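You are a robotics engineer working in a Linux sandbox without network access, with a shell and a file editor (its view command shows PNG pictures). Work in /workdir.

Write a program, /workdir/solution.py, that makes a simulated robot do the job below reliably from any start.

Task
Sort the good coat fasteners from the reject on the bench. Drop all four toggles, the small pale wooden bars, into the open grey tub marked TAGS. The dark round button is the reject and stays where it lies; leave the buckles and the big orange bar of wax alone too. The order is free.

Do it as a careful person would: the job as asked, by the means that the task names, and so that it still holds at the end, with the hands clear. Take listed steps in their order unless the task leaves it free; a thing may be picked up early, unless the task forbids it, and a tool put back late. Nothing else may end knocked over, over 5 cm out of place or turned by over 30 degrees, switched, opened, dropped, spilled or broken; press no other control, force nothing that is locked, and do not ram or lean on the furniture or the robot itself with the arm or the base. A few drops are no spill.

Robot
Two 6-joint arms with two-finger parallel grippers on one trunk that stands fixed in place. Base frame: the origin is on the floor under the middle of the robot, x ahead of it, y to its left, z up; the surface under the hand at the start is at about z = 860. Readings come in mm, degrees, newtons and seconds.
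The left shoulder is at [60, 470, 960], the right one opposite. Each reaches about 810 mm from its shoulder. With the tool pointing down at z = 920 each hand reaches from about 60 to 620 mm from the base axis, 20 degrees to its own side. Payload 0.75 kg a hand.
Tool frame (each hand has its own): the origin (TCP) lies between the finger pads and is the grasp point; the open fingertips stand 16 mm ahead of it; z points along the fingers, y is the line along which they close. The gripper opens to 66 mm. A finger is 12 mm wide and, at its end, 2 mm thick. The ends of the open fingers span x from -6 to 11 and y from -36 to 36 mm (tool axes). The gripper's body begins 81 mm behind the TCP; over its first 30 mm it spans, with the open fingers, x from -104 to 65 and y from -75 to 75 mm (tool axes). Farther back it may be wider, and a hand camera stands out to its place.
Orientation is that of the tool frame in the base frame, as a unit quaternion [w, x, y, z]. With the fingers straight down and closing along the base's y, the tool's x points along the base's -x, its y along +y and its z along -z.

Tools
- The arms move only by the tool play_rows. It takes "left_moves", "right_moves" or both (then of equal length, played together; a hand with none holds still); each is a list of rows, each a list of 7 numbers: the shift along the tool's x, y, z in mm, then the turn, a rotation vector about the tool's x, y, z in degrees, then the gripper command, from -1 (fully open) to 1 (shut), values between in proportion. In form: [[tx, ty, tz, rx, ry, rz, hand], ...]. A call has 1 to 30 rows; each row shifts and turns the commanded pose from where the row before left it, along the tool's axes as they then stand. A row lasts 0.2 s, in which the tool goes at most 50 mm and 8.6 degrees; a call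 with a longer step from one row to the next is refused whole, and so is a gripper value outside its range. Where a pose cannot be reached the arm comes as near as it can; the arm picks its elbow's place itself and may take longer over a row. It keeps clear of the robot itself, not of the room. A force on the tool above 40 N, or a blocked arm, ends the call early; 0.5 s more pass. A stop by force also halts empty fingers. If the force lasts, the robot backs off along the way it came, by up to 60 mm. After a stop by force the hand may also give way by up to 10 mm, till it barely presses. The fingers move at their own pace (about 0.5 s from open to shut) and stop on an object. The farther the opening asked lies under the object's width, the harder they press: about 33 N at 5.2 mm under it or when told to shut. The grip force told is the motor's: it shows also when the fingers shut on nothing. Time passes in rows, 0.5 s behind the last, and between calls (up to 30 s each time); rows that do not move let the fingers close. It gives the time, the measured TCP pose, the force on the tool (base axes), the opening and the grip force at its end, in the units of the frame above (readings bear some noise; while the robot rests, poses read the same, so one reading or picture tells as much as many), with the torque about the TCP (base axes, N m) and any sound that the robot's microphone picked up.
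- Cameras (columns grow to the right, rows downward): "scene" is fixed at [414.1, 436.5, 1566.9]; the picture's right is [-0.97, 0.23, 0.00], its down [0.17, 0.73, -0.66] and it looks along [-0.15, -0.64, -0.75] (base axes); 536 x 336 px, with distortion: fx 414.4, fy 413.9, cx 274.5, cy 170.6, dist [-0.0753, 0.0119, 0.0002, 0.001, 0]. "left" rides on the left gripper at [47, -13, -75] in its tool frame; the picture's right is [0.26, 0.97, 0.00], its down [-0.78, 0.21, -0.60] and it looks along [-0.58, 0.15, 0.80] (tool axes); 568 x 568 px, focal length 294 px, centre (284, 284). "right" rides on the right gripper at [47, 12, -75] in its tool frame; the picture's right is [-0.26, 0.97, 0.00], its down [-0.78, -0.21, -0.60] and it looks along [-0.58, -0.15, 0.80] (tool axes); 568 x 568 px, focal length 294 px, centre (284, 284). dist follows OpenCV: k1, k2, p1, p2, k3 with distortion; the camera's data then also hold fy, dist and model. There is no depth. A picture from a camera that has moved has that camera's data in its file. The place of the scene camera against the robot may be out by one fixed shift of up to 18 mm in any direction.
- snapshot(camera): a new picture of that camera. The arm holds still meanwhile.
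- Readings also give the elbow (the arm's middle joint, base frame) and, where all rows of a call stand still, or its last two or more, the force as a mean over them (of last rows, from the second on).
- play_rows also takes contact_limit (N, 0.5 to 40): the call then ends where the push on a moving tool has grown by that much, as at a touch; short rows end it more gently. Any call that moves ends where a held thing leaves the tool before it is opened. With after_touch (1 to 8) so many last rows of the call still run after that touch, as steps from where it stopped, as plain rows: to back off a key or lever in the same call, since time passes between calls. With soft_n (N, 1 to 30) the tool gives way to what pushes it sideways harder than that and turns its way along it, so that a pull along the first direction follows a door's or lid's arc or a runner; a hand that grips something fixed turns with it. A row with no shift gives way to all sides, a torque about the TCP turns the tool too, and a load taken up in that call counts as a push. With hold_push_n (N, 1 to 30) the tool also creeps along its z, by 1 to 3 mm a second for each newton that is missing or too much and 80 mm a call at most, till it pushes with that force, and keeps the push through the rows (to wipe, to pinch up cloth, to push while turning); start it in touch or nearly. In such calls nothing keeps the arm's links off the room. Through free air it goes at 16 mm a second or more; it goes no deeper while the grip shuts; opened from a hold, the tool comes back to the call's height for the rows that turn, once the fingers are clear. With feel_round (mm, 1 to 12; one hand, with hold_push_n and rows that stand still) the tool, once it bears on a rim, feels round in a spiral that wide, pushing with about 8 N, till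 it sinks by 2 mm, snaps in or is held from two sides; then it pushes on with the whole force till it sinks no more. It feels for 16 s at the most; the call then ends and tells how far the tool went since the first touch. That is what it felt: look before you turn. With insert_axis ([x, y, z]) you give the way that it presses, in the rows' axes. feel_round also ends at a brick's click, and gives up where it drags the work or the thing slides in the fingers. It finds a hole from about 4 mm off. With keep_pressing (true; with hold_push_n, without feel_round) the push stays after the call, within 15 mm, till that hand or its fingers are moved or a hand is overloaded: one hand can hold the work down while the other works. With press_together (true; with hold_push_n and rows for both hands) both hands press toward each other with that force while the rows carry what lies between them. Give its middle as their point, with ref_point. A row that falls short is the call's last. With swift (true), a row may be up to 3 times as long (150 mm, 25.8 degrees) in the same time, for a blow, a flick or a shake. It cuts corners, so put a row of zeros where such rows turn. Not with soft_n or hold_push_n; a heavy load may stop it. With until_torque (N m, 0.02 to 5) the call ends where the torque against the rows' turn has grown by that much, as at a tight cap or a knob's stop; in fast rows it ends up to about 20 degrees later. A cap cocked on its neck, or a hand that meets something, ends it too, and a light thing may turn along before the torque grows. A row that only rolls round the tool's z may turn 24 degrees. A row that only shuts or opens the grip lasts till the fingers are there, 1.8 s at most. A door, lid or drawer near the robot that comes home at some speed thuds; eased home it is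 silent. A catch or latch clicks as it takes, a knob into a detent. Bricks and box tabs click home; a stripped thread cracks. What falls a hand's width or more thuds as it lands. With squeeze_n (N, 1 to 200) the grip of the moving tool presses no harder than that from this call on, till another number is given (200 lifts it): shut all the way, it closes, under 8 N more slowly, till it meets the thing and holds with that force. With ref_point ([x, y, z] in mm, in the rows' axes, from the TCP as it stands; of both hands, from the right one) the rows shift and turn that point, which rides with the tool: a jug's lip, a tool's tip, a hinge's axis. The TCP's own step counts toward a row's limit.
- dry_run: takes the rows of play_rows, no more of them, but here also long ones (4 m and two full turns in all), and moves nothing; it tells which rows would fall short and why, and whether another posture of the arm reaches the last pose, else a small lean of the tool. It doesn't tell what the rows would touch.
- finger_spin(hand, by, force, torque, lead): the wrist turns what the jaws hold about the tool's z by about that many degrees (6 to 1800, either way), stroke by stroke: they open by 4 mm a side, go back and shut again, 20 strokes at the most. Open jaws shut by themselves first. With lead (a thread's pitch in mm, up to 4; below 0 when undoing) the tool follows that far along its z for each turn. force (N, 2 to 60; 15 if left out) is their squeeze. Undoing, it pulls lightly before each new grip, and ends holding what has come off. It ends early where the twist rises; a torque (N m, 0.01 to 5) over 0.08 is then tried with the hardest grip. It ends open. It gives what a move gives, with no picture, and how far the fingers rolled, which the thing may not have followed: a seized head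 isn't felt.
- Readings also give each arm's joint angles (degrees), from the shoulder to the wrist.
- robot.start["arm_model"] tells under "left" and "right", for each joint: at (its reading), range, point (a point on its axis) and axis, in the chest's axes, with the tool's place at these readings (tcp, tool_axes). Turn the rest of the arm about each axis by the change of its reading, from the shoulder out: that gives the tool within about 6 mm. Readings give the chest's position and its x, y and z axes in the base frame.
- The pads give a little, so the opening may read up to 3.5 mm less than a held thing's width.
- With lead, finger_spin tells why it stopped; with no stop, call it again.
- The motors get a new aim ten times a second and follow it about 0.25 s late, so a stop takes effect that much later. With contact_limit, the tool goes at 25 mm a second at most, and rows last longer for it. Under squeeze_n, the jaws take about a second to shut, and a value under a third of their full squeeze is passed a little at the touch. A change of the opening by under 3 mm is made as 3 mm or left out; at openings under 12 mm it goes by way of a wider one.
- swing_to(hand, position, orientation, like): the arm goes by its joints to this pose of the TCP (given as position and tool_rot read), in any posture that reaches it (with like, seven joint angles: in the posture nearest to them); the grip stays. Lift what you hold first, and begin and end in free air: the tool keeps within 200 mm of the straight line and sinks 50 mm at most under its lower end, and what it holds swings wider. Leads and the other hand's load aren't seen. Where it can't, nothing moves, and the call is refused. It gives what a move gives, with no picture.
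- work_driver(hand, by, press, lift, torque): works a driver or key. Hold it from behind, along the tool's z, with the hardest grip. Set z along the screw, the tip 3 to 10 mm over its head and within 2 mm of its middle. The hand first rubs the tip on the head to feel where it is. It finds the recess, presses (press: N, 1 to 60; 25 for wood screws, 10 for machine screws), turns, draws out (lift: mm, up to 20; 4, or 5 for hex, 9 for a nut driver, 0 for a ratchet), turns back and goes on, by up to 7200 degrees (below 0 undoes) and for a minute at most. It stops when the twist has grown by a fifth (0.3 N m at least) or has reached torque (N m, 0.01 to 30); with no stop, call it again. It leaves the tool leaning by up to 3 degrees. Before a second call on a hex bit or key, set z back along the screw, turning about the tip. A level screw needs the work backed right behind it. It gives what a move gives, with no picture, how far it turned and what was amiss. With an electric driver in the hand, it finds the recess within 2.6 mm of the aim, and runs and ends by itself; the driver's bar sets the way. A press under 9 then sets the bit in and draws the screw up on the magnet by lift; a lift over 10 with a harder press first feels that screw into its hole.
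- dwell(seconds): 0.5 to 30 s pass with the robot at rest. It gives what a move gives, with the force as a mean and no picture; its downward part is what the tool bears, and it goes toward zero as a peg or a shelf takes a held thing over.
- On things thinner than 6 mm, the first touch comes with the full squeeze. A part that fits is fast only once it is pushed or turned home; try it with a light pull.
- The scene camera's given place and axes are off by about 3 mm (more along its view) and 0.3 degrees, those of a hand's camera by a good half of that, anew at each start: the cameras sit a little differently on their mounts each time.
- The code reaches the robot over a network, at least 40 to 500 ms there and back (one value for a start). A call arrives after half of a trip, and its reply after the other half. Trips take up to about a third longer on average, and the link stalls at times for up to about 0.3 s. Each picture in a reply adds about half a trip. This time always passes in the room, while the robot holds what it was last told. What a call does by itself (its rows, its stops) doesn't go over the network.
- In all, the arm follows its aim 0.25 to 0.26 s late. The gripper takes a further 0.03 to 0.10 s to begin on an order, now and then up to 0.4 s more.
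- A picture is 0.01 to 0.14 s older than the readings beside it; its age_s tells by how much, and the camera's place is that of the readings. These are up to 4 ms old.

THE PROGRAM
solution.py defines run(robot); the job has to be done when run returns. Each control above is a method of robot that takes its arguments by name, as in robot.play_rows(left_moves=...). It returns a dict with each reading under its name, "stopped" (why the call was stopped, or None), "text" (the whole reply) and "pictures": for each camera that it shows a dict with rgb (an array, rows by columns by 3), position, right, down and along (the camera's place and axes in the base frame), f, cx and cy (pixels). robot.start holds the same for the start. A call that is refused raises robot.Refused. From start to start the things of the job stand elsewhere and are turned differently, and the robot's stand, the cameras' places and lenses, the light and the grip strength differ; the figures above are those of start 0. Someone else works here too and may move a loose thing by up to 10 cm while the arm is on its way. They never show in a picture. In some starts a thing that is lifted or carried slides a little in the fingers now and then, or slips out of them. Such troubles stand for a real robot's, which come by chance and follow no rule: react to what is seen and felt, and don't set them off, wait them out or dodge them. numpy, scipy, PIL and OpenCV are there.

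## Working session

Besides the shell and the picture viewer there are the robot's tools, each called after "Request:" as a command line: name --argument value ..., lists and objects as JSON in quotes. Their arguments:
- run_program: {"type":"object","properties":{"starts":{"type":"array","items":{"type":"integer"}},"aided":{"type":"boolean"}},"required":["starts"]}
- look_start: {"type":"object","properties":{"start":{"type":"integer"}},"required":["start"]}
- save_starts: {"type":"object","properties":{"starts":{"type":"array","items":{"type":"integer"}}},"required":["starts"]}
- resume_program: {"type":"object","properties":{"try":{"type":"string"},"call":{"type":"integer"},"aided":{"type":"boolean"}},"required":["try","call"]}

Start 0 reads:
clock: 0.0
left_position: [281.5, 72.4, 1105.2]
left_tool_rot: [-0.004, 0.001, 1.0, 0.006]
left_force: [0.1, 0.7, 1.2]
left_torque: [0.05, 0.02, 0.01]
left_grip_width: 65.9
left_grip_force: 0.1
left_joint angles: [60.9, 23.1, 0.0, 48.9, 0.0, 108.7, 60.8]
left_elbow: [144.0, 319.1, 1212.1]
right_position: [315.6, -160.1, 1106.6]
right_tool_rot: [-0.003, 0.0, 1.0, -0.003]
right_force: [0.6, 0.3, 0.1]
right_torque: [0.01, -0.01, 0.02]
right_grip_width: 65.9
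right_grip_force: 0.0
right_joint angles: [50.5, 9.8, 0.0, 68.5, 0.0, 102.3, 50.4]
right_elbow: [129.8, -385.1, 1245.1]
chest position: [-0.0, -0.1, 960.0]
chest axes: [[1.0, -0.0002, 0.0], [0.0002, 1.0, 0.0], [0.0, 0.0, 1.0]]
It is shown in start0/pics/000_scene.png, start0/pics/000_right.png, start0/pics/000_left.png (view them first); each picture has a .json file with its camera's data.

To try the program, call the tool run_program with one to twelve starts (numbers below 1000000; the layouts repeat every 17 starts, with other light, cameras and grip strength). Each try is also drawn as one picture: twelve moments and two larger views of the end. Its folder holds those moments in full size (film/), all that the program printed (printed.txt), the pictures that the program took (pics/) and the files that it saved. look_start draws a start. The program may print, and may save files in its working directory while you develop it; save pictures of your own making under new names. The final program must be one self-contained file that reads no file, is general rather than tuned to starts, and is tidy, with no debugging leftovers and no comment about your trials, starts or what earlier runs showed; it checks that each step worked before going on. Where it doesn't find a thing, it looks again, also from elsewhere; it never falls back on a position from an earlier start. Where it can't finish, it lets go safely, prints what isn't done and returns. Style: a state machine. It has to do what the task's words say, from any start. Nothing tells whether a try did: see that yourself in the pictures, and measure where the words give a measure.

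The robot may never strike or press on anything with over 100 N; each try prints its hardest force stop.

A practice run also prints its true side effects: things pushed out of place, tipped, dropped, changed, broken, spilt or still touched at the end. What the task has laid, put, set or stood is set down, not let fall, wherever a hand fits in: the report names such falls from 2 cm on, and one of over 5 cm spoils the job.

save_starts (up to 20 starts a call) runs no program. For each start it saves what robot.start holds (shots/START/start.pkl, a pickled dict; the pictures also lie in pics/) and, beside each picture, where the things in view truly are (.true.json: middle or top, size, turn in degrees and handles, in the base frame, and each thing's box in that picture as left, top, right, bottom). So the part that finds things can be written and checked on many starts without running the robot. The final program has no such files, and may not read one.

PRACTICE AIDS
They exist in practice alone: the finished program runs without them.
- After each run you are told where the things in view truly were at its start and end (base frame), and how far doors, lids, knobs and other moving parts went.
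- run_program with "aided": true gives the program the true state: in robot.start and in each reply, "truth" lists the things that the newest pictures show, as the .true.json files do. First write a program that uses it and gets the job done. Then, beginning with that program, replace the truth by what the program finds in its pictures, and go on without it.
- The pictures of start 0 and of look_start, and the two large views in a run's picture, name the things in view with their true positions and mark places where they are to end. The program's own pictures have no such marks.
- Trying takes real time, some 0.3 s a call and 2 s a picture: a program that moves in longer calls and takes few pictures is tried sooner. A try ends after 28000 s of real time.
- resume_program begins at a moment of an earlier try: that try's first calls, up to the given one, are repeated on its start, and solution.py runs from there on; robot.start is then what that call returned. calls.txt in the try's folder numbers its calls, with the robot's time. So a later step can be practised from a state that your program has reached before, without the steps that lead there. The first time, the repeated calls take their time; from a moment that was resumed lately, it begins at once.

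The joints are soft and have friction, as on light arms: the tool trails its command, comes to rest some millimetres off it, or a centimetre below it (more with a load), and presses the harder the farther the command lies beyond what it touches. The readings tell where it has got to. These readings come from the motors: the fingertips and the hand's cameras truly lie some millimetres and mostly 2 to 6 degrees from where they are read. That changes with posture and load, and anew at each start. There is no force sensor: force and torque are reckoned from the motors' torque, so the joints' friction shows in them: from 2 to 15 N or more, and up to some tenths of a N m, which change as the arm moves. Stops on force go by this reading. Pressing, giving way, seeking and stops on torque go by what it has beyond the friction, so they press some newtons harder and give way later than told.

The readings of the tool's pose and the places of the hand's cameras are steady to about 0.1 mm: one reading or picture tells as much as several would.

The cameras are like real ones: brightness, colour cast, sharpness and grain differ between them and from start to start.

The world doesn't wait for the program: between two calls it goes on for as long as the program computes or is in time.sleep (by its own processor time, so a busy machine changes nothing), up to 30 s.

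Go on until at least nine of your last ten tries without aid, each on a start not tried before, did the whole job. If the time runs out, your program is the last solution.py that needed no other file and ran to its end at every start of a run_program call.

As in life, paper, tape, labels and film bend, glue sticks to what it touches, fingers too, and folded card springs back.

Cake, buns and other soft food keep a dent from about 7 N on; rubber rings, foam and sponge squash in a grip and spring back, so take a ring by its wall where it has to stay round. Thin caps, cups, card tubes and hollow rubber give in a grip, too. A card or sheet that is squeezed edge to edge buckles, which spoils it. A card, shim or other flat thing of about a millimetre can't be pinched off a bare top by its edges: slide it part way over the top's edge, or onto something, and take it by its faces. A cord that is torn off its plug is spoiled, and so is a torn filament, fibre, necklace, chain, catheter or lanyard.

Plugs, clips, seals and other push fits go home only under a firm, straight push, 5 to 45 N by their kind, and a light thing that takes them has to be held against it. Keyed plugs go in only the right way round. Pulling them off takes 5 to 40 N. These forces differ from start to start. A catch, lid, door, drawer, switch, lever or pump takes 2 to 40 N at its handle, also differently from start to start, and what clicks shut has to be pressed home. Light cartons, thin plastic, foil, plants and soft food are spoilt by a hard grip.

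```bash
cd /workdir; ls -laR . | head -50; cat start0/pics/*.json; nproc; python3 -V; pip list 2>/dev/null | head -60
```

```text
.:
total 16
drwxr-xr-x  4 agent agent 4096 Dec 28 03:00 .
drwxr-xr-x 22 root  root  4096 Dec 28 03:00 ..
drwxr-xr-x  2 agent agent 4096 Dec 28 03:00 pics
drwxr-xr-x  3 agent agent 4096 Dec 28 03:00 start0

./pics:
total 8
drwxr-xr-x 2 agent agent 4096 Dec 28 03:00 .
drwxr-xr-x 4 agent agent 4096 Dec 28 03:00 ..

./start0:
total 12
drwxr-xr-x 3 agent agent 4096 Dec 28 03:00 .
drwxr-xr-x 4 agent agent 4096 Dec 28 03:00 ..
drwxr-xr-x 2 agent agent 4096 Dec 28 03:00 pics

./start0/pics:
total 1148
drwxr-xr-x 2 agent agent   4096 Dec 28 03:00 .
drwxr-xr-x 3 agent agent   4096 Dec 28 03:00 ..
-rw-r--r-- 1 agent agent    195 Jan  1  1970 000_left.json
-rw-r--r-- 1 agent agent 441834 Jan  1  1970 000_left.png
-rw-r--r-- 1 agent agent    198 Jan  1  1970 000_right.json
-rw-r--r-- 1 agent agent 452422 Jan  1  1970 000_right.png
-rw-r--r-- 1 agent agent    272 Jan  1  1970 000_scene.json
-rw-r--r-- 1 agent agent 253981 Jan  1  1970 000_scene.png
{"position": [234.1, 58.9, 1180.3], "right": [-0.2538, 0.9672, 0.0132], "down": [0.7794, 0.1964, 0.5949], "along": [0.5728, 0.1613, -0.8036], "f": 294.4, "cx": 284.0, "cy": 284.0, "age_s": 0.024}{"position": [268.9, -147.5, 1182.4], "right": [0.257, 0.9664, -0.0085], "down": [0.7781, -0.2017, 0.5948], "along": [0.5731, -0.1595, -0.8039], "f": 294.4, "cx": 284.0, "cy": 284.0, "age_s": 0.037}{"position": [414.1, 436.5, 1566.9], "right": [-0.973, 0.2307, 0.0], "down": [0.1739, 0.7331, -0.6575], "along": [-0.1517, -0.6397, -0.7535], "f": 414.4, "cx": 274.5, "cy": 170.6, "fy": 413.9, "dist": [-0.0753, 0.0119, 0.0002, 0.001, 0], "model": "radial", "age_s": 0.078}2
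Python 3.13.15
```

View /workdir/start0/pics/000_scene.png

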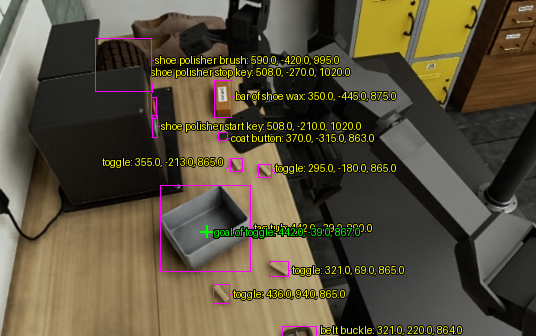

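View /workdir/start0/pics/000_right.png

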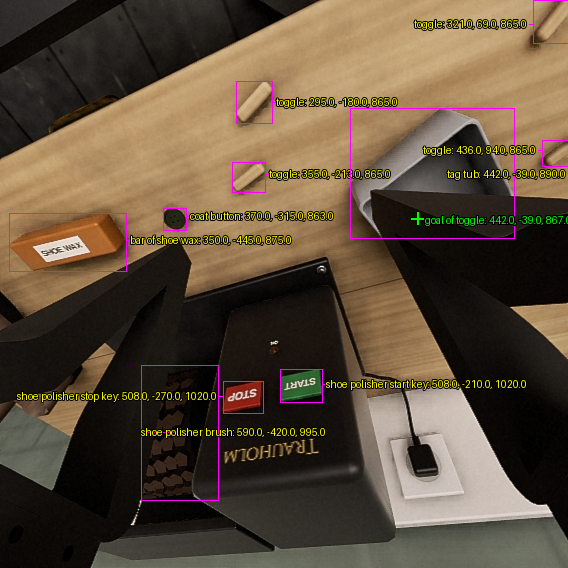

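View /workdir/start0/pics/000_left.png

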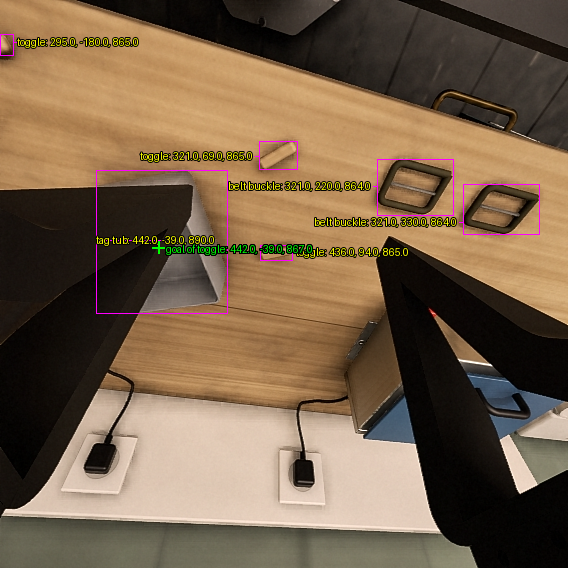

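Request:
save_starts --starts '[0,1,2,3,4,5,6,7,8,9,10,11,12,13,14,15,16]'

```text
shots/0: start.pkl, pics/000_scene.true.json, pics/000_right.true.json, pics/000_left.true.json
shots/1: start.pkl, pics/000_scene.true.json, pics/000_right.true.json, pics/000_left.true.json
shots/2: start.pkl, pics/000_scene.true.json, pics/000_right.true.json, pics/000_left.true.json
shots/3: start.pkl, pics/000_scene.true.json, pics/000_right.true.json, pics/000_left.true.json
shots/4: start.pkl, pics/000_scene.true.json, pics/000_right.true.json, pics/000_left.true.json
shots/5: start.pkl, pics/000_scene.true.json, pics/000_right.true.json, pics/000_left.true.json
shots/6: start.pkl, pics/000_scene.true.json, pics/000_right.true.json, pics/000_left.true.json
shots/7: start.pkl, pics/000_scene.true.json, pics/000_right.true.json, pics/000_left.true.json
shots/8: start.pkl, pics/000_scene.true.json, pics/000_right.true.json, pics/000_left.true.json
shots/9: start.pkl, pics/000_scene.true.json, pics/000_right.true.json, pics/000_left.true.json
shots/10: start.pkl, pics/000_scene.true.json, pics/000_right.true.json, pics/000_left.true.json
shots/11: start.pkl, pics/000_scene.true.json, pics/000_right.true.json, pics/000_left.true.json
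shots/12: start.pkl, pics/000_scene.true.json, pics/000_right.true.json, pics/000_left.true.json
shots/13: start.pkl, pics/000_scene.true.json, pics/000_right.true.json, pics/000_left.true.json
shots/14: start.pkl, pics/000_scene.true.json, pics/000_right.true.json, pics/000_left.true.json
shots/15: start.pkl, pics/000_scene.true.json, pics/000_right.true.json, pics/000_left.true.json
shots/16: start.pkl, pics/000_scene.true.json, pics/000_right.true.json, pics/000_left.true.json
```

```bash
cd /workdir; ls shots/0/pics; cat shots/0/pics/000_scene.true.json; python3 -c "
import pickle
d=pickle.load(open('shots/0/start.pkl','rb'))
for k,v in d.items():
    if k=='pictures':
        for c,p in v.items(): print(c,{a:(b if a!='rgb' else b.shape) for a,b in p.items()})
    else: print(k,v)
"; python3 -c "import cv2,scipy,numpy;print(cv2.__version__,scipy.__version__,numpy.__version__)"; python3 -c "import torch"; python3 -c "import sklearn"; python3 -c "import matplotlib"; which gcc cc; free -g
```

```text
000_left.json
000_left.png
000_left.true.json
000_right.json
000_right.png
000_right.true.json
000_scene.json
000_scene.png
000_scene.true.json
{"time_s": 0.0, "things": [{"name": "toggle", "centre": [355.0, -213.0, 865.0], "size": [40.0, 12.0, 10.0], "yaw": 106.0, "tilt": 0, "foot_top_z": [860.0, 870.0], "box": [230, 158, 242, 171]}, {"name": "tag tub", "centre": [442.0, -39.0, 890.0], "size": [140.0, 110.0, 60.0], "yaw": 23.0, "tilt": 0, "foot_top_z": [860.0, 920.0], "box": [160, 185, 250, 271]}, {"name": "toggle", "centre": [295.0, -180.0, 865.0], "size": [40.0, 12.0, 10.0], "yaw": -68.0, "tilt": 0, "foot_top_z": [860.0, 870.0], "box": [258, 164, 271, 177]}, {"name": "toggle", "centre": [321.0, 69.0, 865.0], "size": [40.0, 12.0, 10.0], "yaw": 132.0, "tilt": 0, "foot_top_z":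 [860.0, 870.0], "box": [269, 261, 288, 276]}, {"name": "toggle", "centre": [436.0, 94.0, 865.0], "size": [40.0, 12.0, 10.0], "yaw": -63.0, "tilt": 0, "foot_top_z": [860.0, 870.0], "box": [213, 284, 229, 303]}, {"name": "shoe polisher start key", "centre": [508.0, -210.0, 1020.0], "handles": [[506.0, -210.0, 1020.0]], "moves": "slides", "axis": [1.0, 0.0, 0.0], "now": -0.0, "shut_open": [0.0, 2.0], "box": [152, 115, 157, 137]}, {"name": "shoe polisher stop key", "centre": [508.0, -270.0, 1020.0], "handles": [[506.0, -270.0, 1020.0]], "moves": "slides", "axis": [1.0, 0.0, 0.0], "now": -0.0, "shut_open": [0.0, 2.0], "box": [151, 97, 156, 118]}, {"name": "belt buckle", "centre": [321.0, 220.0, 864.0], "size": [73.0, 56.0, 11.0], "yaw": -90.0, "tilt": 0, "foot_top_z": [859.0, 869.0], "box": [282, 326, 316, 348]}, {"name": "coat button", "centre": [370.0, -315.0, 863.0], "size": [26.0, 26.0, 5.0], "yaw": -90.0, "tilt": 0, "foot_top_z": [860.0, 865.0], "box": [218, 132, 227, 140]}, {"name": "belt buckle", "centre": [321.0, 330.0, 864.0], "size": [73.0, 56.0, 11.0], "yaw": -90.0, "tilt": 0, "foot_top_z": [859.0, 869.0]}, {"name": "bar of shoe wax", "centre": [350.0, -445.0, 875.0], "size": [40.0, 120.0, 30.0], "yaw": -6.0, "tilt": 0, "foot_top_z": [860.0, 890.0], "box": [214, 80, 231, 117]}, {"name": "shoe polisher brush", "centre": [590.0, -420.0, 995.0], "moves": "turns", "axis": [0.0, -1.0, 0.0], "pivot": [590.0, -350.0, 995.0], "now": 0.0, "shut_open": [0.0, 360.0], "box": [95, 38, 151, 91]}]}stopped None
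text clock: 0.0
left_position: [281.5, 72.4, 1105.2]
left_tool_rot: [-0.004, 0.001, 1.0, 0.006]
left_force: [0.1, 0.7, 1.2]
left_torque: [0.05, 0.02, 0.01]
left_grip_width: 65.9
left_grip_force: 0.1
left_joint angles: [60.9, 23.1, 0.0, 48.9, 0.0, 108.7, 60.8]
left_elbow: [144.0, 319.1, 1212.1]
right_position: [315.6, -160.1, 1106.6]
right_tool_rot: [-0.003, 0.0, 1.0, -0.003]
right_force: [0.6, 0.3, 0.1]
right_torque: [0.01, -0.01, 0.02]
right_grip_width: 65.9
right_grip_force: 0.0
right_joint angles: [50.5, 9.8, 0.0, 68.5, 0.0, 102.3, 50.4]
right_elbow: [129.8, -385.1, 1245.1]
chest position: [-0.0, -0.1, 960.0]
chest axes: [[1.0, -0.0002, 0.0], [0.0002, 1.0, 0.0], [0.0, 0.0, 1.0]]
clock 0.0
left_position [281.5, 72.4, 1105.2]
left_tool_rot [-0.004, 0.001, 1.0, 0.006]
left_force [0.1, 0.7, 1.2]
left_torque [0.05, 0.02, 0.01]
left_grip_width 65.9
left_grip_force 0.1
left_joint angles [60.9, 23.1, 0.0, 48.9, 0.0, 108.7, 60.8]
left_elbow [144.0, 319.1, 1212.1]
right_position [315.6, -160.1, 1106.6]
right_tool_rot [-0.003, 0.0, 1.0, -0.003]
right_force [0.6, 0.3, 0.1]
right_torque [0.01, -0.01, 0.02]
right_grip_width 65.9
right_grip_force 0.0
right_joint angles [50.5, 9.8, 0.0, 68.5, 0.0, 102.3, 50.4]
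right_elbow [129.8, -385.1, 1245.1]
chest position [-0.0, -0.1, 960.0]
chest axes [[1.0, -0.0002, 0.0], [0.0002, 1.0, 0.0], [0.0, 0.0, 1.0]]
scene {'position': array([ 414.1,  436.5, 1566.9]), 'right': array([-0.973 ,  0.2307,  0.    ]), 'down': array([ 0.1739,  0.7331, -0.6575]), 'along': array([-0.1517, -0.6397, -0.7535]), 'f': 414.4, 'cx': 274.5, 'cy': 170.6, 'fy': 413.9, 'dist': array([-0.0753,  0.0119,  0.0002,  0.001 ,  0.    ]), 'model': 'radial', 'age_s': 0.078, 'rgb': (336, 536, 3)}
right {'position': array([ 268.9, -147.5, 1182.4]), 'right': array([ 0.257 ,  0.9664, -0.0085]), 'down': array([ 0.7781, -0.2017,  0.5948]), 'along': array([ 0.5731, -0.1595, -0.8039]), 'f': 294.4, 'cx': 284.0, 'cy': 284.0, 'age_s': 0.037, 'rgb': (568, 568, 3)}
left {'position': array([ 234.1,   58.9, 1180.3]), 'right': array([-0.2538,  0.9672,  0.0132]), 'down': array([0.7794, 0.1964, 0.5949]), 'along': array([ 0.5728,  0.1613, -0.8036]), 'f': 294.4, 'cx': 284.0, 'cy': 284.0, 'age_s': 0.024, 'rgb': (568, 568, 3)}
arm_model {'left': {'at': [60.9, 23.13, 0.0, 48.95, 0.02, 108.75, 60.8], 'range': [[-175.0, 175.0], [-104.0, 70.0], [0.0, 0.0], [2.0, 178.0], [-175.0, 175.0], [-105.0, 126.0], [-175.0, 175.0]], 'point': [[60.0, 470.0, -48.1], [60.0, 470.0, 0.0], [60.0, 470.0, 0.0], [143.9, 319.2, 252.5], [236.5, 152.9, 314.0], [282.8, 69.7, 344.8], [282.0, 71.0, 240.1]], 'axis': [[0.0, 0.0, -1.0], [0.8738, 0.4863, 0.0], [0.0, 0.0, 0.0], [0.8738, 0.4863, 0.0], [-0.4627, 0.8314, -0.3077], [0.8738, 0.4862, -0.0003], [0.0073, -0.0125, 0.9999]], 'slides': [False, False, False, False, False, False, False], 'tcp': [281.4, 72.2, 145.1], 'tool_axes': [[-1.0, 0.001, 0.0065], [0.0011, 0.9999, 0.0125], [-0.0065, 0.0125, -0.9999]]}, 'right': {'at': [50.47, 9.82, 0.0, 68.47, 0.02, 102.27, 50.44], 'range':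 [[-175.0, 175.0], [-104.0, 70.0], [0.0, 0.0], [2.0, 178.0], [-175.0, 175.0], [-105.0, 126.0], [-175.0, 175.0]], 'point': [[60.0, -470.0, -48.0], [60.0, -470.0, 0.0], [60.0, -470.0, 0.0], [129.9, -385.3, 285.4], [254.6, -234.2, 326.0], [316.9, -158.7, 346.3], [316.2, -159.5, 241.6]], 'axis': [[0.0, 0.0, 1.0], [-0.7713, 0.6365, 0.0], [0.0, 0.0, 0.0], [-0.7713, 0.6365, 0.0], [0.6233, 0.7552, 0.203], [-0.7713, 0.6364, 0.0004], [-0.0065, -0.0072, -1.0]], 'slides': [False, False, False, False, False, False, False], 'tcp': [315.7, -160.2, 146.6], 'tool_axes': [[-1.0, 0.0002, 0.0057], [0.0001, 1.0, -0.0072], [-0.0057, -0.0072, -1.0]]}}
4.12.0 1.16.1 2.3.5
               total        used        free      shared  buff/cache   available
Mem:               3           0           3           0           0           3
Swap:              0           0           0Traceback (most recent call last):
  File "<string>", line 1, in <module>
    import torch
ModuleNotFoundError: No module named 'torch'
Traceback (most recent call last):
  File "<string>", line 1, in <module>
    import sklearn
ModuleNotFoundError: No module named 'sklearn'
Traceback (most recent call last):
  File "<string>", line 1, in <module>
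    import matplotlib
ModuleNotFoundError: No module named 'matplotlib'
which: no gcc in (/usr/local/sbin:/usr/local/bin:/usr/sbin:/usr/bin:/sbin:/bin)
which: no cc in (/usr/local/sbin:/usr/local/bin:/usr/sbin:/usr/bin:/sbin:/bin)
```

```bash
cd /workdir; mkdir -p dev; cat > dev/mont.py <<'E'
import pickle,cv2,numpy as np,sys
def mont(ims,cols):
    h=max(i.shape[0] for i in ims);w=max(i.shape[1] for i in ims)
    rows=(len(ims)+cols-1)//cols
    o=np.zeros((rows*h,cols*w,3),np.uint8)
    for k,i in enumerate(ims): o[k//cols*h:k//cols*h+i.shape[0],k%cols*w:k%cols*w+i.shape[1]]=i
    return o
if __name__=='__main__':
    ims=[]
    for s in range(17):
        d=pickle.load(open(f'shots/{s}/start.pkl','rb'))
        im=d['pictures']['scene']['rgb'][...,::-1].copy()
        cv2.putText(im,str(s),(5,20),0,.7,(0,255,255),2)
        ims.append(im)
    cv2.imwrite('dev/m1.png',mont(ims[:9],3));cv2.imwrite('dev/m2.png',mont(ims[9:],3))
E
python3 dev/mont.py
```

```text
(no output)
```

View /workdir/dev/m1.png

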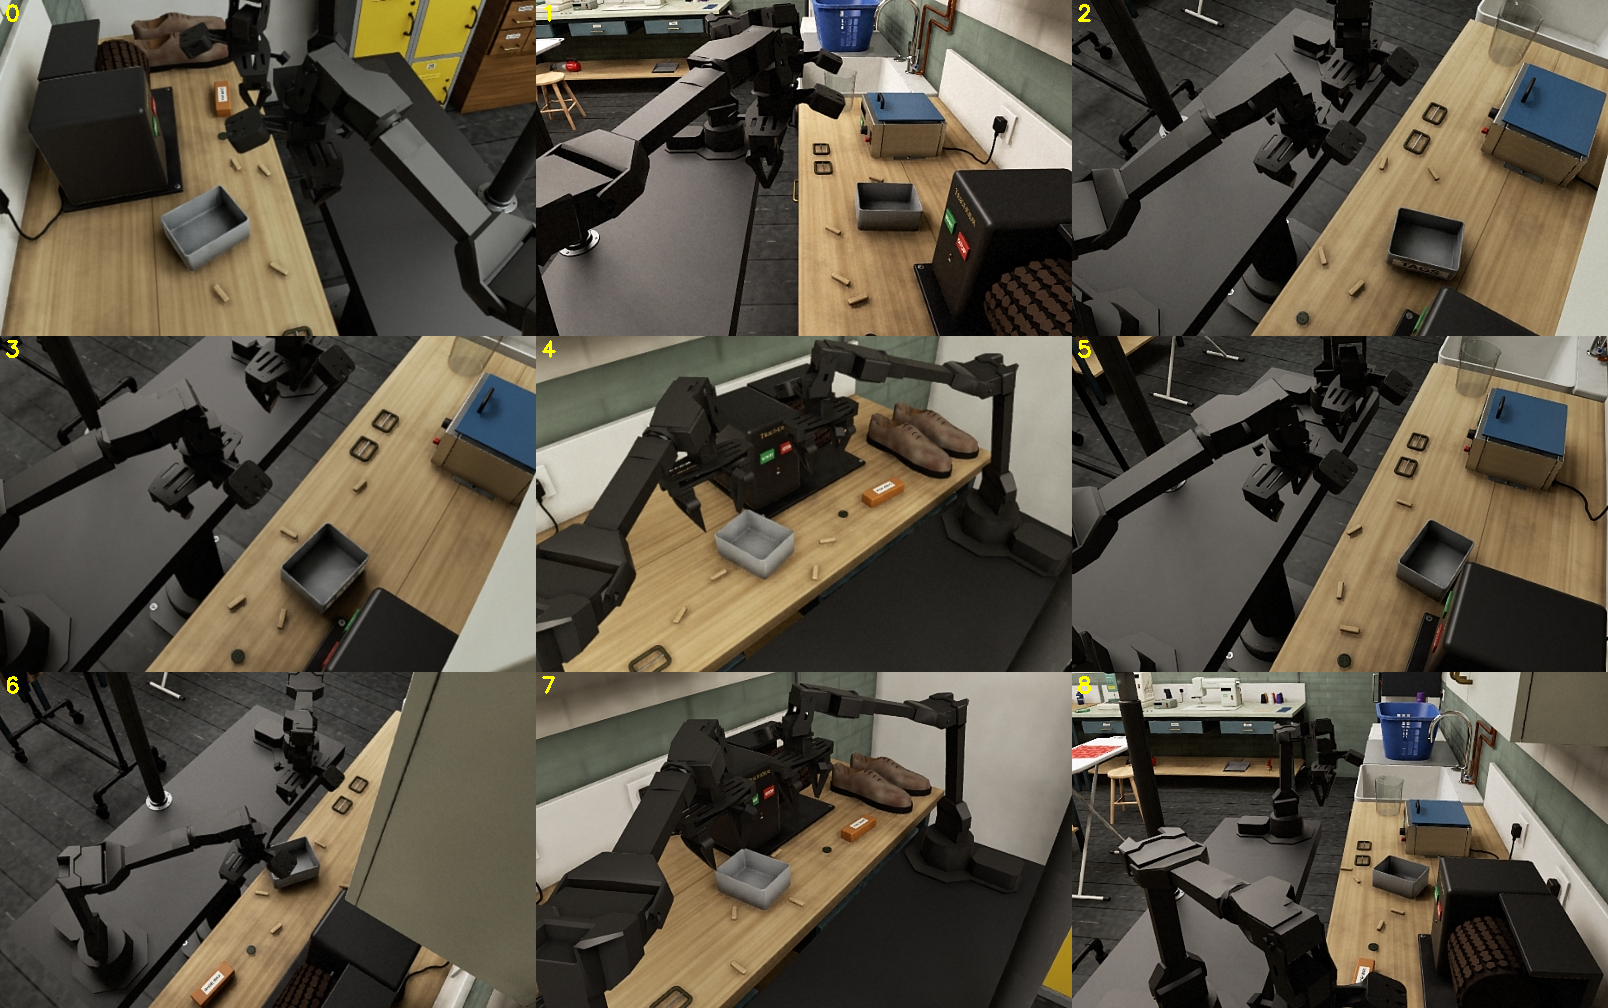

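View /workdir/dev/m2.png

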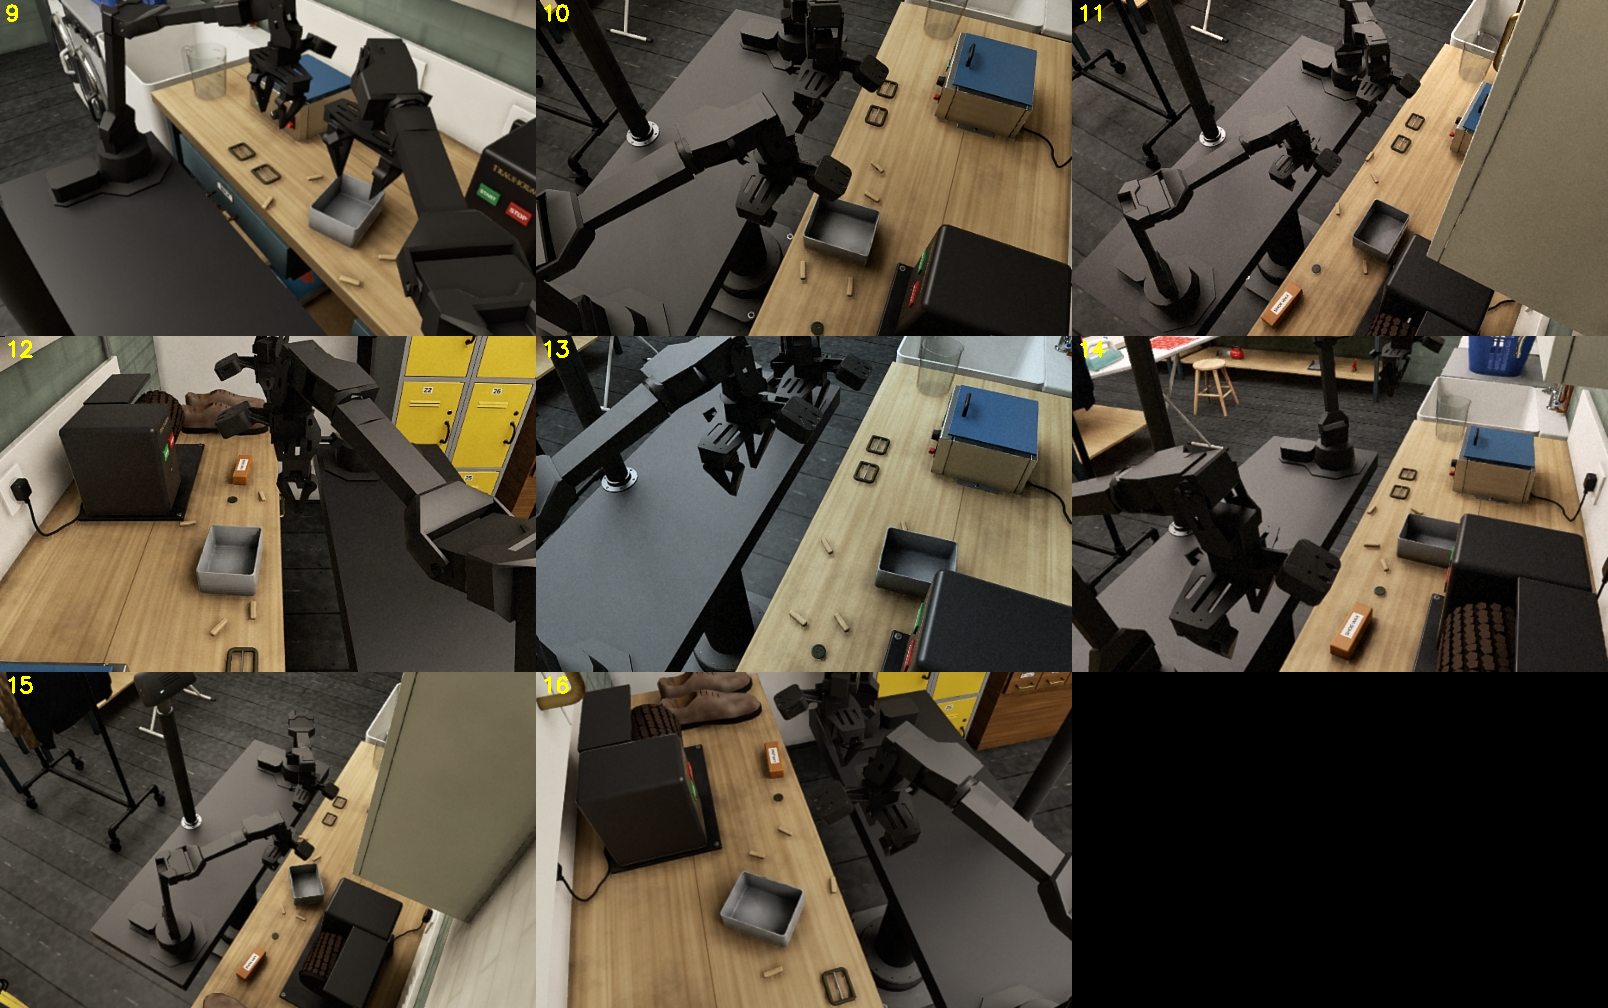

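```bash
cd /workdir; cat > dev/truth.py <<'E'
import json,pickle,sys
def things(s):
    out={}
    for c in('scene','left','right'):
        for t in json.load(open(f'/workdir/shots/{s}/pics/000_{c}.true.json'))['things']:
            out[(t['name'],tuple(t['centre']))]=t
    return list(out.values())
if __name__=='__main__':
  for s in range(17):
    d=pickle.load(open(f'shots/{s}/start.pkl','rb'))
    print(s,d['left_position'],d['right_position'],d['left_tool_rot'],d['right_tool_rot'],d['chest position'],d['pictures']['left']['f'],d['pictures']['left']['rgb'].shape, d['arm_model']['left']['point'][1])
    for t in sorted(things(s),key=lambda t:t['name']):
        if t['name'] in('toggle','tag tub','coat button','shoe polisher start key'): print('    ',t['name'],t['centre'],t.get('size'),t.get('yaw'))
E
python3 dev/truth.py
cat > dev/m.py <<'E'
from mont import *
for name,rng in (('m1',range(0,6)),('m2',range(6,12))):
    ims=[]
    for s in rng:
        d=pickle.load(open(f'shots/{s}/start.pkl','rb'))
        for c in('right','left'):
            im=d['pictures'][c]['rgb'][...,::-1].copy()
            cv2.putText(im,str(s)+c,(5,20),0,.7,(0,255,255),2)
            ims.append(im)
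    cv2.imwrite(f'dev/{name}.png',cv2.resize(mont(ims,4),None,fx=.8,fy=.8,interpolation=cv2.INTER_AREA))
E
python3 dev/m.py
```

```text
0 [281.5, 72.4, 1105.2] [315.6, -160.1, 1106.6] [-0.004, 0.001, 1.0, 0.006] [-0.003, 0.0, 1.0, -0.003] [-0.0, -0.1, 960.0] 294.4 (568, 568, 3) [60.0, 470.0, 0.0]
     coat button [370.0, -315.0, 863.0] [26.0, 26.0, 5.0] -90.0
     shoe polisher start key [508.0, -210.0, 1020.0] None None
     tag tub [442.0, -39.0, 890.0] [140.0, 110.0, 60.0] 23.0
     toggle [355.0, -213.0, 865.0] [40.0, 12.0, 10.0] 106.0
     toggle [295.0, -180.0, 865.0] [40.0, 12.0, 10.0] -68.0
     toggle [321.0, 69.0, 865.0] [40.0, 12.0, 10.0] 132.0
     toggle [436.0, 94.0, 865.0] [40.0, 12.0, 10.0] -63.0
1 [276.7, 88.5, 1105.1] [262.0, -124.1, 1106.4] [-0.003, 0.001, 1.0, 0.006] [-0.002, 0.0, 1.0, -0.004] [-0.1, -0.1, 960.0] 294.4 (568, 568, 3) [60.0, 470.0, 0.0]
     coat button [420.0, -274.0, 863.0] [26.0, 26.0, 5.0] -90.0
     shoe polisher start key [558.0, -160.0, 1020.0] None None
     tag tub [506.0, 53.0, 890.0] [140.0, 110.0, 60.0] 176.0
     toggle [409.0, -191.0, 865.0] [40.0, 12.0, 10.0] 22.0
     toggle [382.0, -142.0, 865.0] [40.0, 12.0, 10.0] 141.0
     toggle [511.0, 207.0, 865.0] [40.0, 12.0, 10.0] 149.0
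     toggle [378.0, 2.0, 865.0] [40.0, 12.0, 10.0] 140.0
2 [263.9, 120.5, 1105.9] [281.4, -71.5, 1105.8] [-0.003, 0.0, 1.0, 0.005] [-0.003, -0.002, 1.0, -0.004] [-0.2, 0.1, 960.0] 294.4 (568, 568, 3) [60.0, 470.0, 0.0]
     coat button [367.0, -230.0, 863.0] [26.0, 26.0, 5.0] -90.0
     shoe polisher start key [558.0, -160.0, 1020.0] None None
     tag tub [504.0, 21.0, 890.0] [140.0, 110.0, 60.0] 16.0
     toggle [427.0, -125.0, 865.0] [40.0, 12.0, 10.0] 76.0
     toggle [332.0, -104.0, 865.0] [40.0, 12.0, 10.0] 138.0
     toggle [445.0, 205.0, 865.0] [40.0, 12.0, 10.0] 144.0
     toggle [329.0, 170.0, 865.0] [40.0, 12.0, 10.0] 101.0
3 [265.1, 119.0, 1132.6] [272.5, -98.9, 1105.4] [-0.003, 0.0, 1.0, 0.005] [-0.004, -0.001, 1.0, -0.005] [0.1, 0.0, 960.1] 294.4 (568, 568, 3) [60.0, 470.0, 0.0]
     coat button [420.0, -232.0, 863.0] [26.0, 26.0, 5.0] -90.0
     shoe polisher start key [558.0, -110.0, 1020.0] None None
     tag tub [458.0, -5.0, 890.0] [140.0, 110.0, 60.0] 81.0
     toggle [446.0, -129.0, 865.0] [40.0, 12.0, 10.0] -68.0
     toggle [356.0, -153.0, 865.0] [40.0, 12.0, 10.0] 74.0
     toggle [414.0, 222.0, 865.0] [40.0, 12.0, 10.0] 81.0
     toggle [353.0, 29.0, 865.0] [40.0, 12.0, 10.0] -176.0
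4 [263.6, 121.5, 1105.8] [270.8, -105.0, 1105.2] [-0.002, 0.001, 1.0, 0.005] [-0.003, 0.0, 1.0, -0.006] [0.1, 0.1, 960.0] 294.4 (568, 568, 3) [60.0, 470.0, 0.0]
     coat button [320.0, -227.0, 863.0] [26.0, 26.0, 5.0] -90.0
     shoe polisher start key [458.0, -110.0, 1020.0] None None
     tag tub [363.0, 10.0, 890.0] [140.0, 110.0, 60.0] 12.0
     toggle [278.0, -131.0, 865.0] [40.0, 12.0, 10.0] 59.0
     toggle [226.0, -43.0, 865.0] [40.0, 12.0, 10.0] 131.0
     toggle [325.0, 226.0, 865.0] [40.0, 12.0, 10.0] 120.0
     toggle [362.0, 112.0, 865.0] [40.0, 12.0, 10.0] -92.0
5 [276.4, 88.8, 1105.9] [261.1, -126.9, 1106.2] [-0.003, 0.001, 1.0, 0.005] [-0.003, -0.001, 1.0, -0.006] [-0.1, -0.0, 960.0] 294.4 (568, 568, 3) [60.0, 470.0, 0.0]
     coat button [420.0, -260.0, 863.0] [26.0, 26.0, 5.0] -90.0
     shoe polisher start key [558.0, -160.0, 1020.0] None None
     tag tub [516.0, 2.0, 890.0] [140.0, 110.0, 60.0] -103.0
     toggle [355.0, -131.0, 865.0] [40.0, 12.0, 10.0] 106.0
     toggle [406.0, -201.0, 865.0] [40.0, 12.0, 10.0] 11.0
     toggle [405.0, 147.0, 865.0] [40.0, 12.0, 10.0] -2.0
     toggle [323.0, 24.0, 865.0] [40.0, 12.0, 10.0] 58.0
6 [275.4, 92.7, 1106.0] [313.8, -164.3, 1106.7] [-0.003, 0.001, 1.0, 0.005] [-0.003, 0.0, 1.0, -0.005] [0.0, 0.1, 959.9] 294.4 (568, 568, 3) [60.0, 470.0, 0.0]
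     coat button [370.0, -245.0, 863.0] [26.0, 26.0, 5.0] -90.0
     shoe polisher start key [508.0, -110.0, 1020.0] None None
     tag tub [313.0, 26.0, 890.0] [140.0, 110.0, 60.0] -125.0
     toggle [391.0, -158.0, 865.0] [40.0, 12.0, 10.0] -103.0
     toggle [296.0, -94.0, 865.0] [40.0, 12.0, 10.0] -155.0
     toggle [481.0, 64.0, 865.0] [40.0, 12.0, 10.0] -160.0
     toggle [343.0, 146.0, 865.0] [40.0, 12.0, 10.0] -1.0
7 [267.1, 112.5, 1105.9] [264.4, -118.2, 1106.8] [-0.004, 0.001, 1.0, 0.004] [-0.003, -0.001, 1.0, -0.004] [-0.0, 0.0, 960.0] 294.4 (568, 568, 3) [60.0, 470.0, 0.0]
     coat button [320.0, -284.0, 863.0] [26.0, 26.0, 5.0] -90.0
     shoe polisher start key [458.0, -160.0, 1020.0] None None
     tag tub [371.0, -56.0, 890.0] [140.0, 110.0, 60.0] 6.0
     toggle [416.0, -190.0, 865.0] [40.0, 12.0, 10.0] 94.0
     toggle [258.0, -72.0, 865.0] [40.0, 12.0, 10.0] 2.0
     toggle [344.0, 38.0, 865.0] [40.0, 12.0, 10.0] 133.0
     toggle [231.0, 140.0, 865.0] [40.0, 12.0, 10.0] 176.0
8 [265.6, 117.4, 1126.8] [344.1, -699.7, 1093.4] [-0.003, 0.001, 1.0, 0.005] [-0.014, 0.0, 1.0, 0.011] [-0.1, 0.1, 959.8] 294.4 (568, 568, 3) [60.0, 470.0, 0.0]
     coat button [420.0, -213.0, 863.0] [26.0, 26.0, 5.0] -90.0
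     shoe polisher start key [558.0, -210.0, 1020.0] None None
     tag tub [492.0, 83.0, 890.0] [140.0, 110.0, 60.0] 152.0
     toggle [482.0, -63.0, 865.0] [40.0, 12.0, 10.0] -25.0
     toggle [436.0, -129.0, 865.0] [40.0, 12.0, 10.0] -106.0
     toggle [360.0, 95.0, 865.0] [40.0, 12.0, 10.0] 115.0
     toggle [322.0, 157.0, 865.0] [40.0, 12.0, 10.0] -8.0
9 [268.4, 109.9, 1106.3] [269.4, -107.8, 1105.5] [-0.003, 0.001, 1.0, 0.004] [-0.003, 0.0, 1.0, -0.006] [0.0, 0.1, 959.9] 294.4 (568, 568, 3) [60.0, 470.0, 0.0]
     coat button [370.0, -205.0, 863.0] [26.0, 26.0, 5.0] -90.0
     shoe polisher start key [508.0, -210.0, 1020.0] None None
     tag tub [377.0, 0.0, 890.0] [140.0, 110.0, 60.0] -161.0
     toggle [370.0, -132.0, 865.0] [40.0, 12.0, 10.0] 140.0
     toggle [270.0, -128.0, 865.0] [40.0, 12.0, 10.0] -57.0
     toggle [408.0, 141.0, 865.0] [40.0, 12.0, 10.0] -18.0
     toggle [265.0, 134.0, 865.0] [40.0, 12.0, 10.0] -152.0
10 [287.8, 37.3, 1105.2] [299.2, -189.8, 1106.9] [-0.003, 0.001, 1.0, 0.005] [-0.004, -0.001, 1.0, -0.004] [-0.0, -0.1, 960.1] 294.4 (568, 568, 3) [60.0, 470.0, 0.0]
     coat button [420.0, -297.0, 863.0] [26.0, 26.0, 5.0] -90.0
     shoe polisher start key [558.0, -160.0, 1020.0] None None
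     tag tub [396.0, -93.0, 890.0] [140.0, 110.0, 60.0] -177.0
     toggle [453.0, -196.0, 865.0] [40.0, 12.0, 10.0] -76.0
     toggle [350.0, -199.0, 865.0] [40.0, 12.0, 10.0] -68.0
     toggle [432.0, 24.0, 865.0] [40.0, 12.0, 10.0] -15.0
     toggle [420.0, 110.0, 865.0] [40.0, 12.0, 10.0] -29.0
11 [309.1, 173.6, 1106.6] [259.5, -129.8, 1106.7] [-0.003, 0.001, 1.0, 0.004] [-0.003, 0.0, 1.0, -0.004] [0.1, 0.1, 959.9] 294.4 (568, 568, 3) [60.0, 470.0, 0.0]
     coat button [358.0, -230.0, 863.0] [26.0, 26.0, 5.0] -90.0
     shoe polisher start key [558.0, -160.0, 1020.0] None None
     tag tub [461.0, -53.0, 890.0] [140.0, 110.0, 60.0] 90.0
     toggle [472.0, -161.0, 865.0] [40.0, 12.0, 10.0] -56.0
     toggle [315.0, -42.0, 865.0] [40.0, 12.0, 10.0] 122.0
     toggle [306.0, 173.0, 865.0] [40.0, 12.0, 10.0] 89.0
     toggle [357.0, 109.0, 865.0] [40.0, 12.0, 10.0] -36.0
12 [280.5, 75.3, 1105.5] [306.7, -177.1, 1107.1] [-0.003, 0.0, 1.0, 0.006] [-0.003, -0.001, 1.0, -0.004] [-0.1, -0.0, 959.8] 294.4 (568, 568, 3) [60.0, 470.0, 0.0]
     coat button [420.0, -244.0, 863.0] [26.0, 26.0, 5.0] -90.0
     shoe polisher start key [558.0, -210.0, 1020.0] None None
     tag tub [401.0, -1.0, 890.0] [140.0, 110.0, 60.0] 85.0
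     toggle [518.0, -147.0, 865.0] [40.0, 12.0, 10.0] -164.0
     toggle [345.0, -257.0, 865.0] [40.0, 12.0, 10.0] -75.0
     toggle [415.0, 145.0, 865.0] [40.0, 12.0, 10.0] -126.0
     toggle [356.0, 108.0, 865.0] [40.0, 12.0, 10.0] -87.0
13 [282.1, 68.0, 1105.1] [255.9, -136.6, 1140.7] [-0.003, 0.0, 1.0, 0.006] [-0.003, -0.001, 1.0, -0.005] [-0.0, 0.1, 960.0] 294.4 (568, 568, 3) [60.0, 470.0, 0.0]
     coat button [420.0, -244.0, 863.0] [26.0, 26.0, 5.0] -90.0
     shoe polisher start key [558.0, -210.0, 1020.0] None None
     tag tub [539.0, -23.0, 890.0] [140.0, 110.0, 60.0] -176.0
     toggle [440.0, -178.0, 865.0] [40.0, 12.0, 10.0] -39.0
     toggle [363.0, -199.0, 865.0] [40.0, 12.0, 10.0] 159.0
     toggle [497.0, 78.0, 865.0] [40.0, 12.0, 10.0] -65.0
     toggle [357.0, -26.0, 865.0] [40.0, 12.0, 10.0] 136.0
14 [285.3, 306.8, 1185.7] [300.5, -470.4, 1158.1] [-0.002, 0.0, 1.0, 0.002] [-0.004, 0.001, 1.0, -0.001] [-0.1, 0.1, 960.1] 294.4 (568, 568, 3) [60.0, 470.0, 0.0]
     shoe polisher start key [508.0, -110.0, 1020.0] None None
     tag tub [447.0, 91.0, 890.0] [140.0, 110.0, 60.0] 179.0
     toggle [359.0, -2.0, 865.0] [40.0, 12.0, 10.0] -60.0
     toggle [310.0, 59.0, 865.0] [40.0, 12.0, 10.0] -165.0
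     toggle [387.0, 240.0, 865.0] [40.0, 12.0, 10.0] 153.0
     toggle [267.0, 205.0, 865.0] [40.0, 12.0, 10.0] 80.0
15 [274.6, 93.6, 1105.7] [309.2, -172.1, 1106.5] [-0.004, 0.001, 1.0, 0.005] [-0.003, -0.001, 1.0, -0.004] [-0.0, 0.0, 960.1] 294.4 (568, 568, 3) [60.0, 470.0, 0.0]
     coat button [370.0, -308.0, 863.0] [26.0, 26.0, 5.0] -90.0
     shoe polisher start key [508.0, -160.0, 1020.0] None None
     tag tub [377.0, -82.0, 890.0] [140.0, 110.0, 60.0] 127.0
     toggle [418.0, -203.0, 865.0] [40.0, 12.0, 10.0] 0.0
     toggle [346.0, -203.0, 865.0] [40.0, 12.0, 10.0] -50.0
     toggle [357.0, 61.0, 865.0] [40.0, 12.0, 10.0] -119.0
     toggle [267.0, 127.0, 865.0] [40.0, 12.0, 10.0] -176.0
16 [264.3, 120.1, 1106.0] [274.5, -94.8, 1126.3] [-0.004, 0.0, 1.0, 0.005] [-0.004, -0.001, 1.0, -0.004] [0.2, 0.0, 960.0] 294.4 (568, 568, 3) [60.0, 470.0, 0.0]
     coat button [366.0, -230.0, 863.0] [26.0, 26.0, 5.0] -90.0
     shoe polisher start key [558.0, -160.0, 1020.0] None None
     tag tub [471.0, 84.0, 890.0] [140.0, 110.0, 60.0] -36.0
     toggle [456.0, -69.0, 865.0] [40.0, 12.0, 10.0] -35.0
     toggle [376.0, -118.0, 865.0] [40.0, 12.0, 10.0] 133.0
     toggle [484.0, 209.0, 865.0] [40.0, 12.0, 10.0] -174.0
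     toggle [311.0, 57.0, 865.0] [40.0, 12.0, 10.0] 77.0
```

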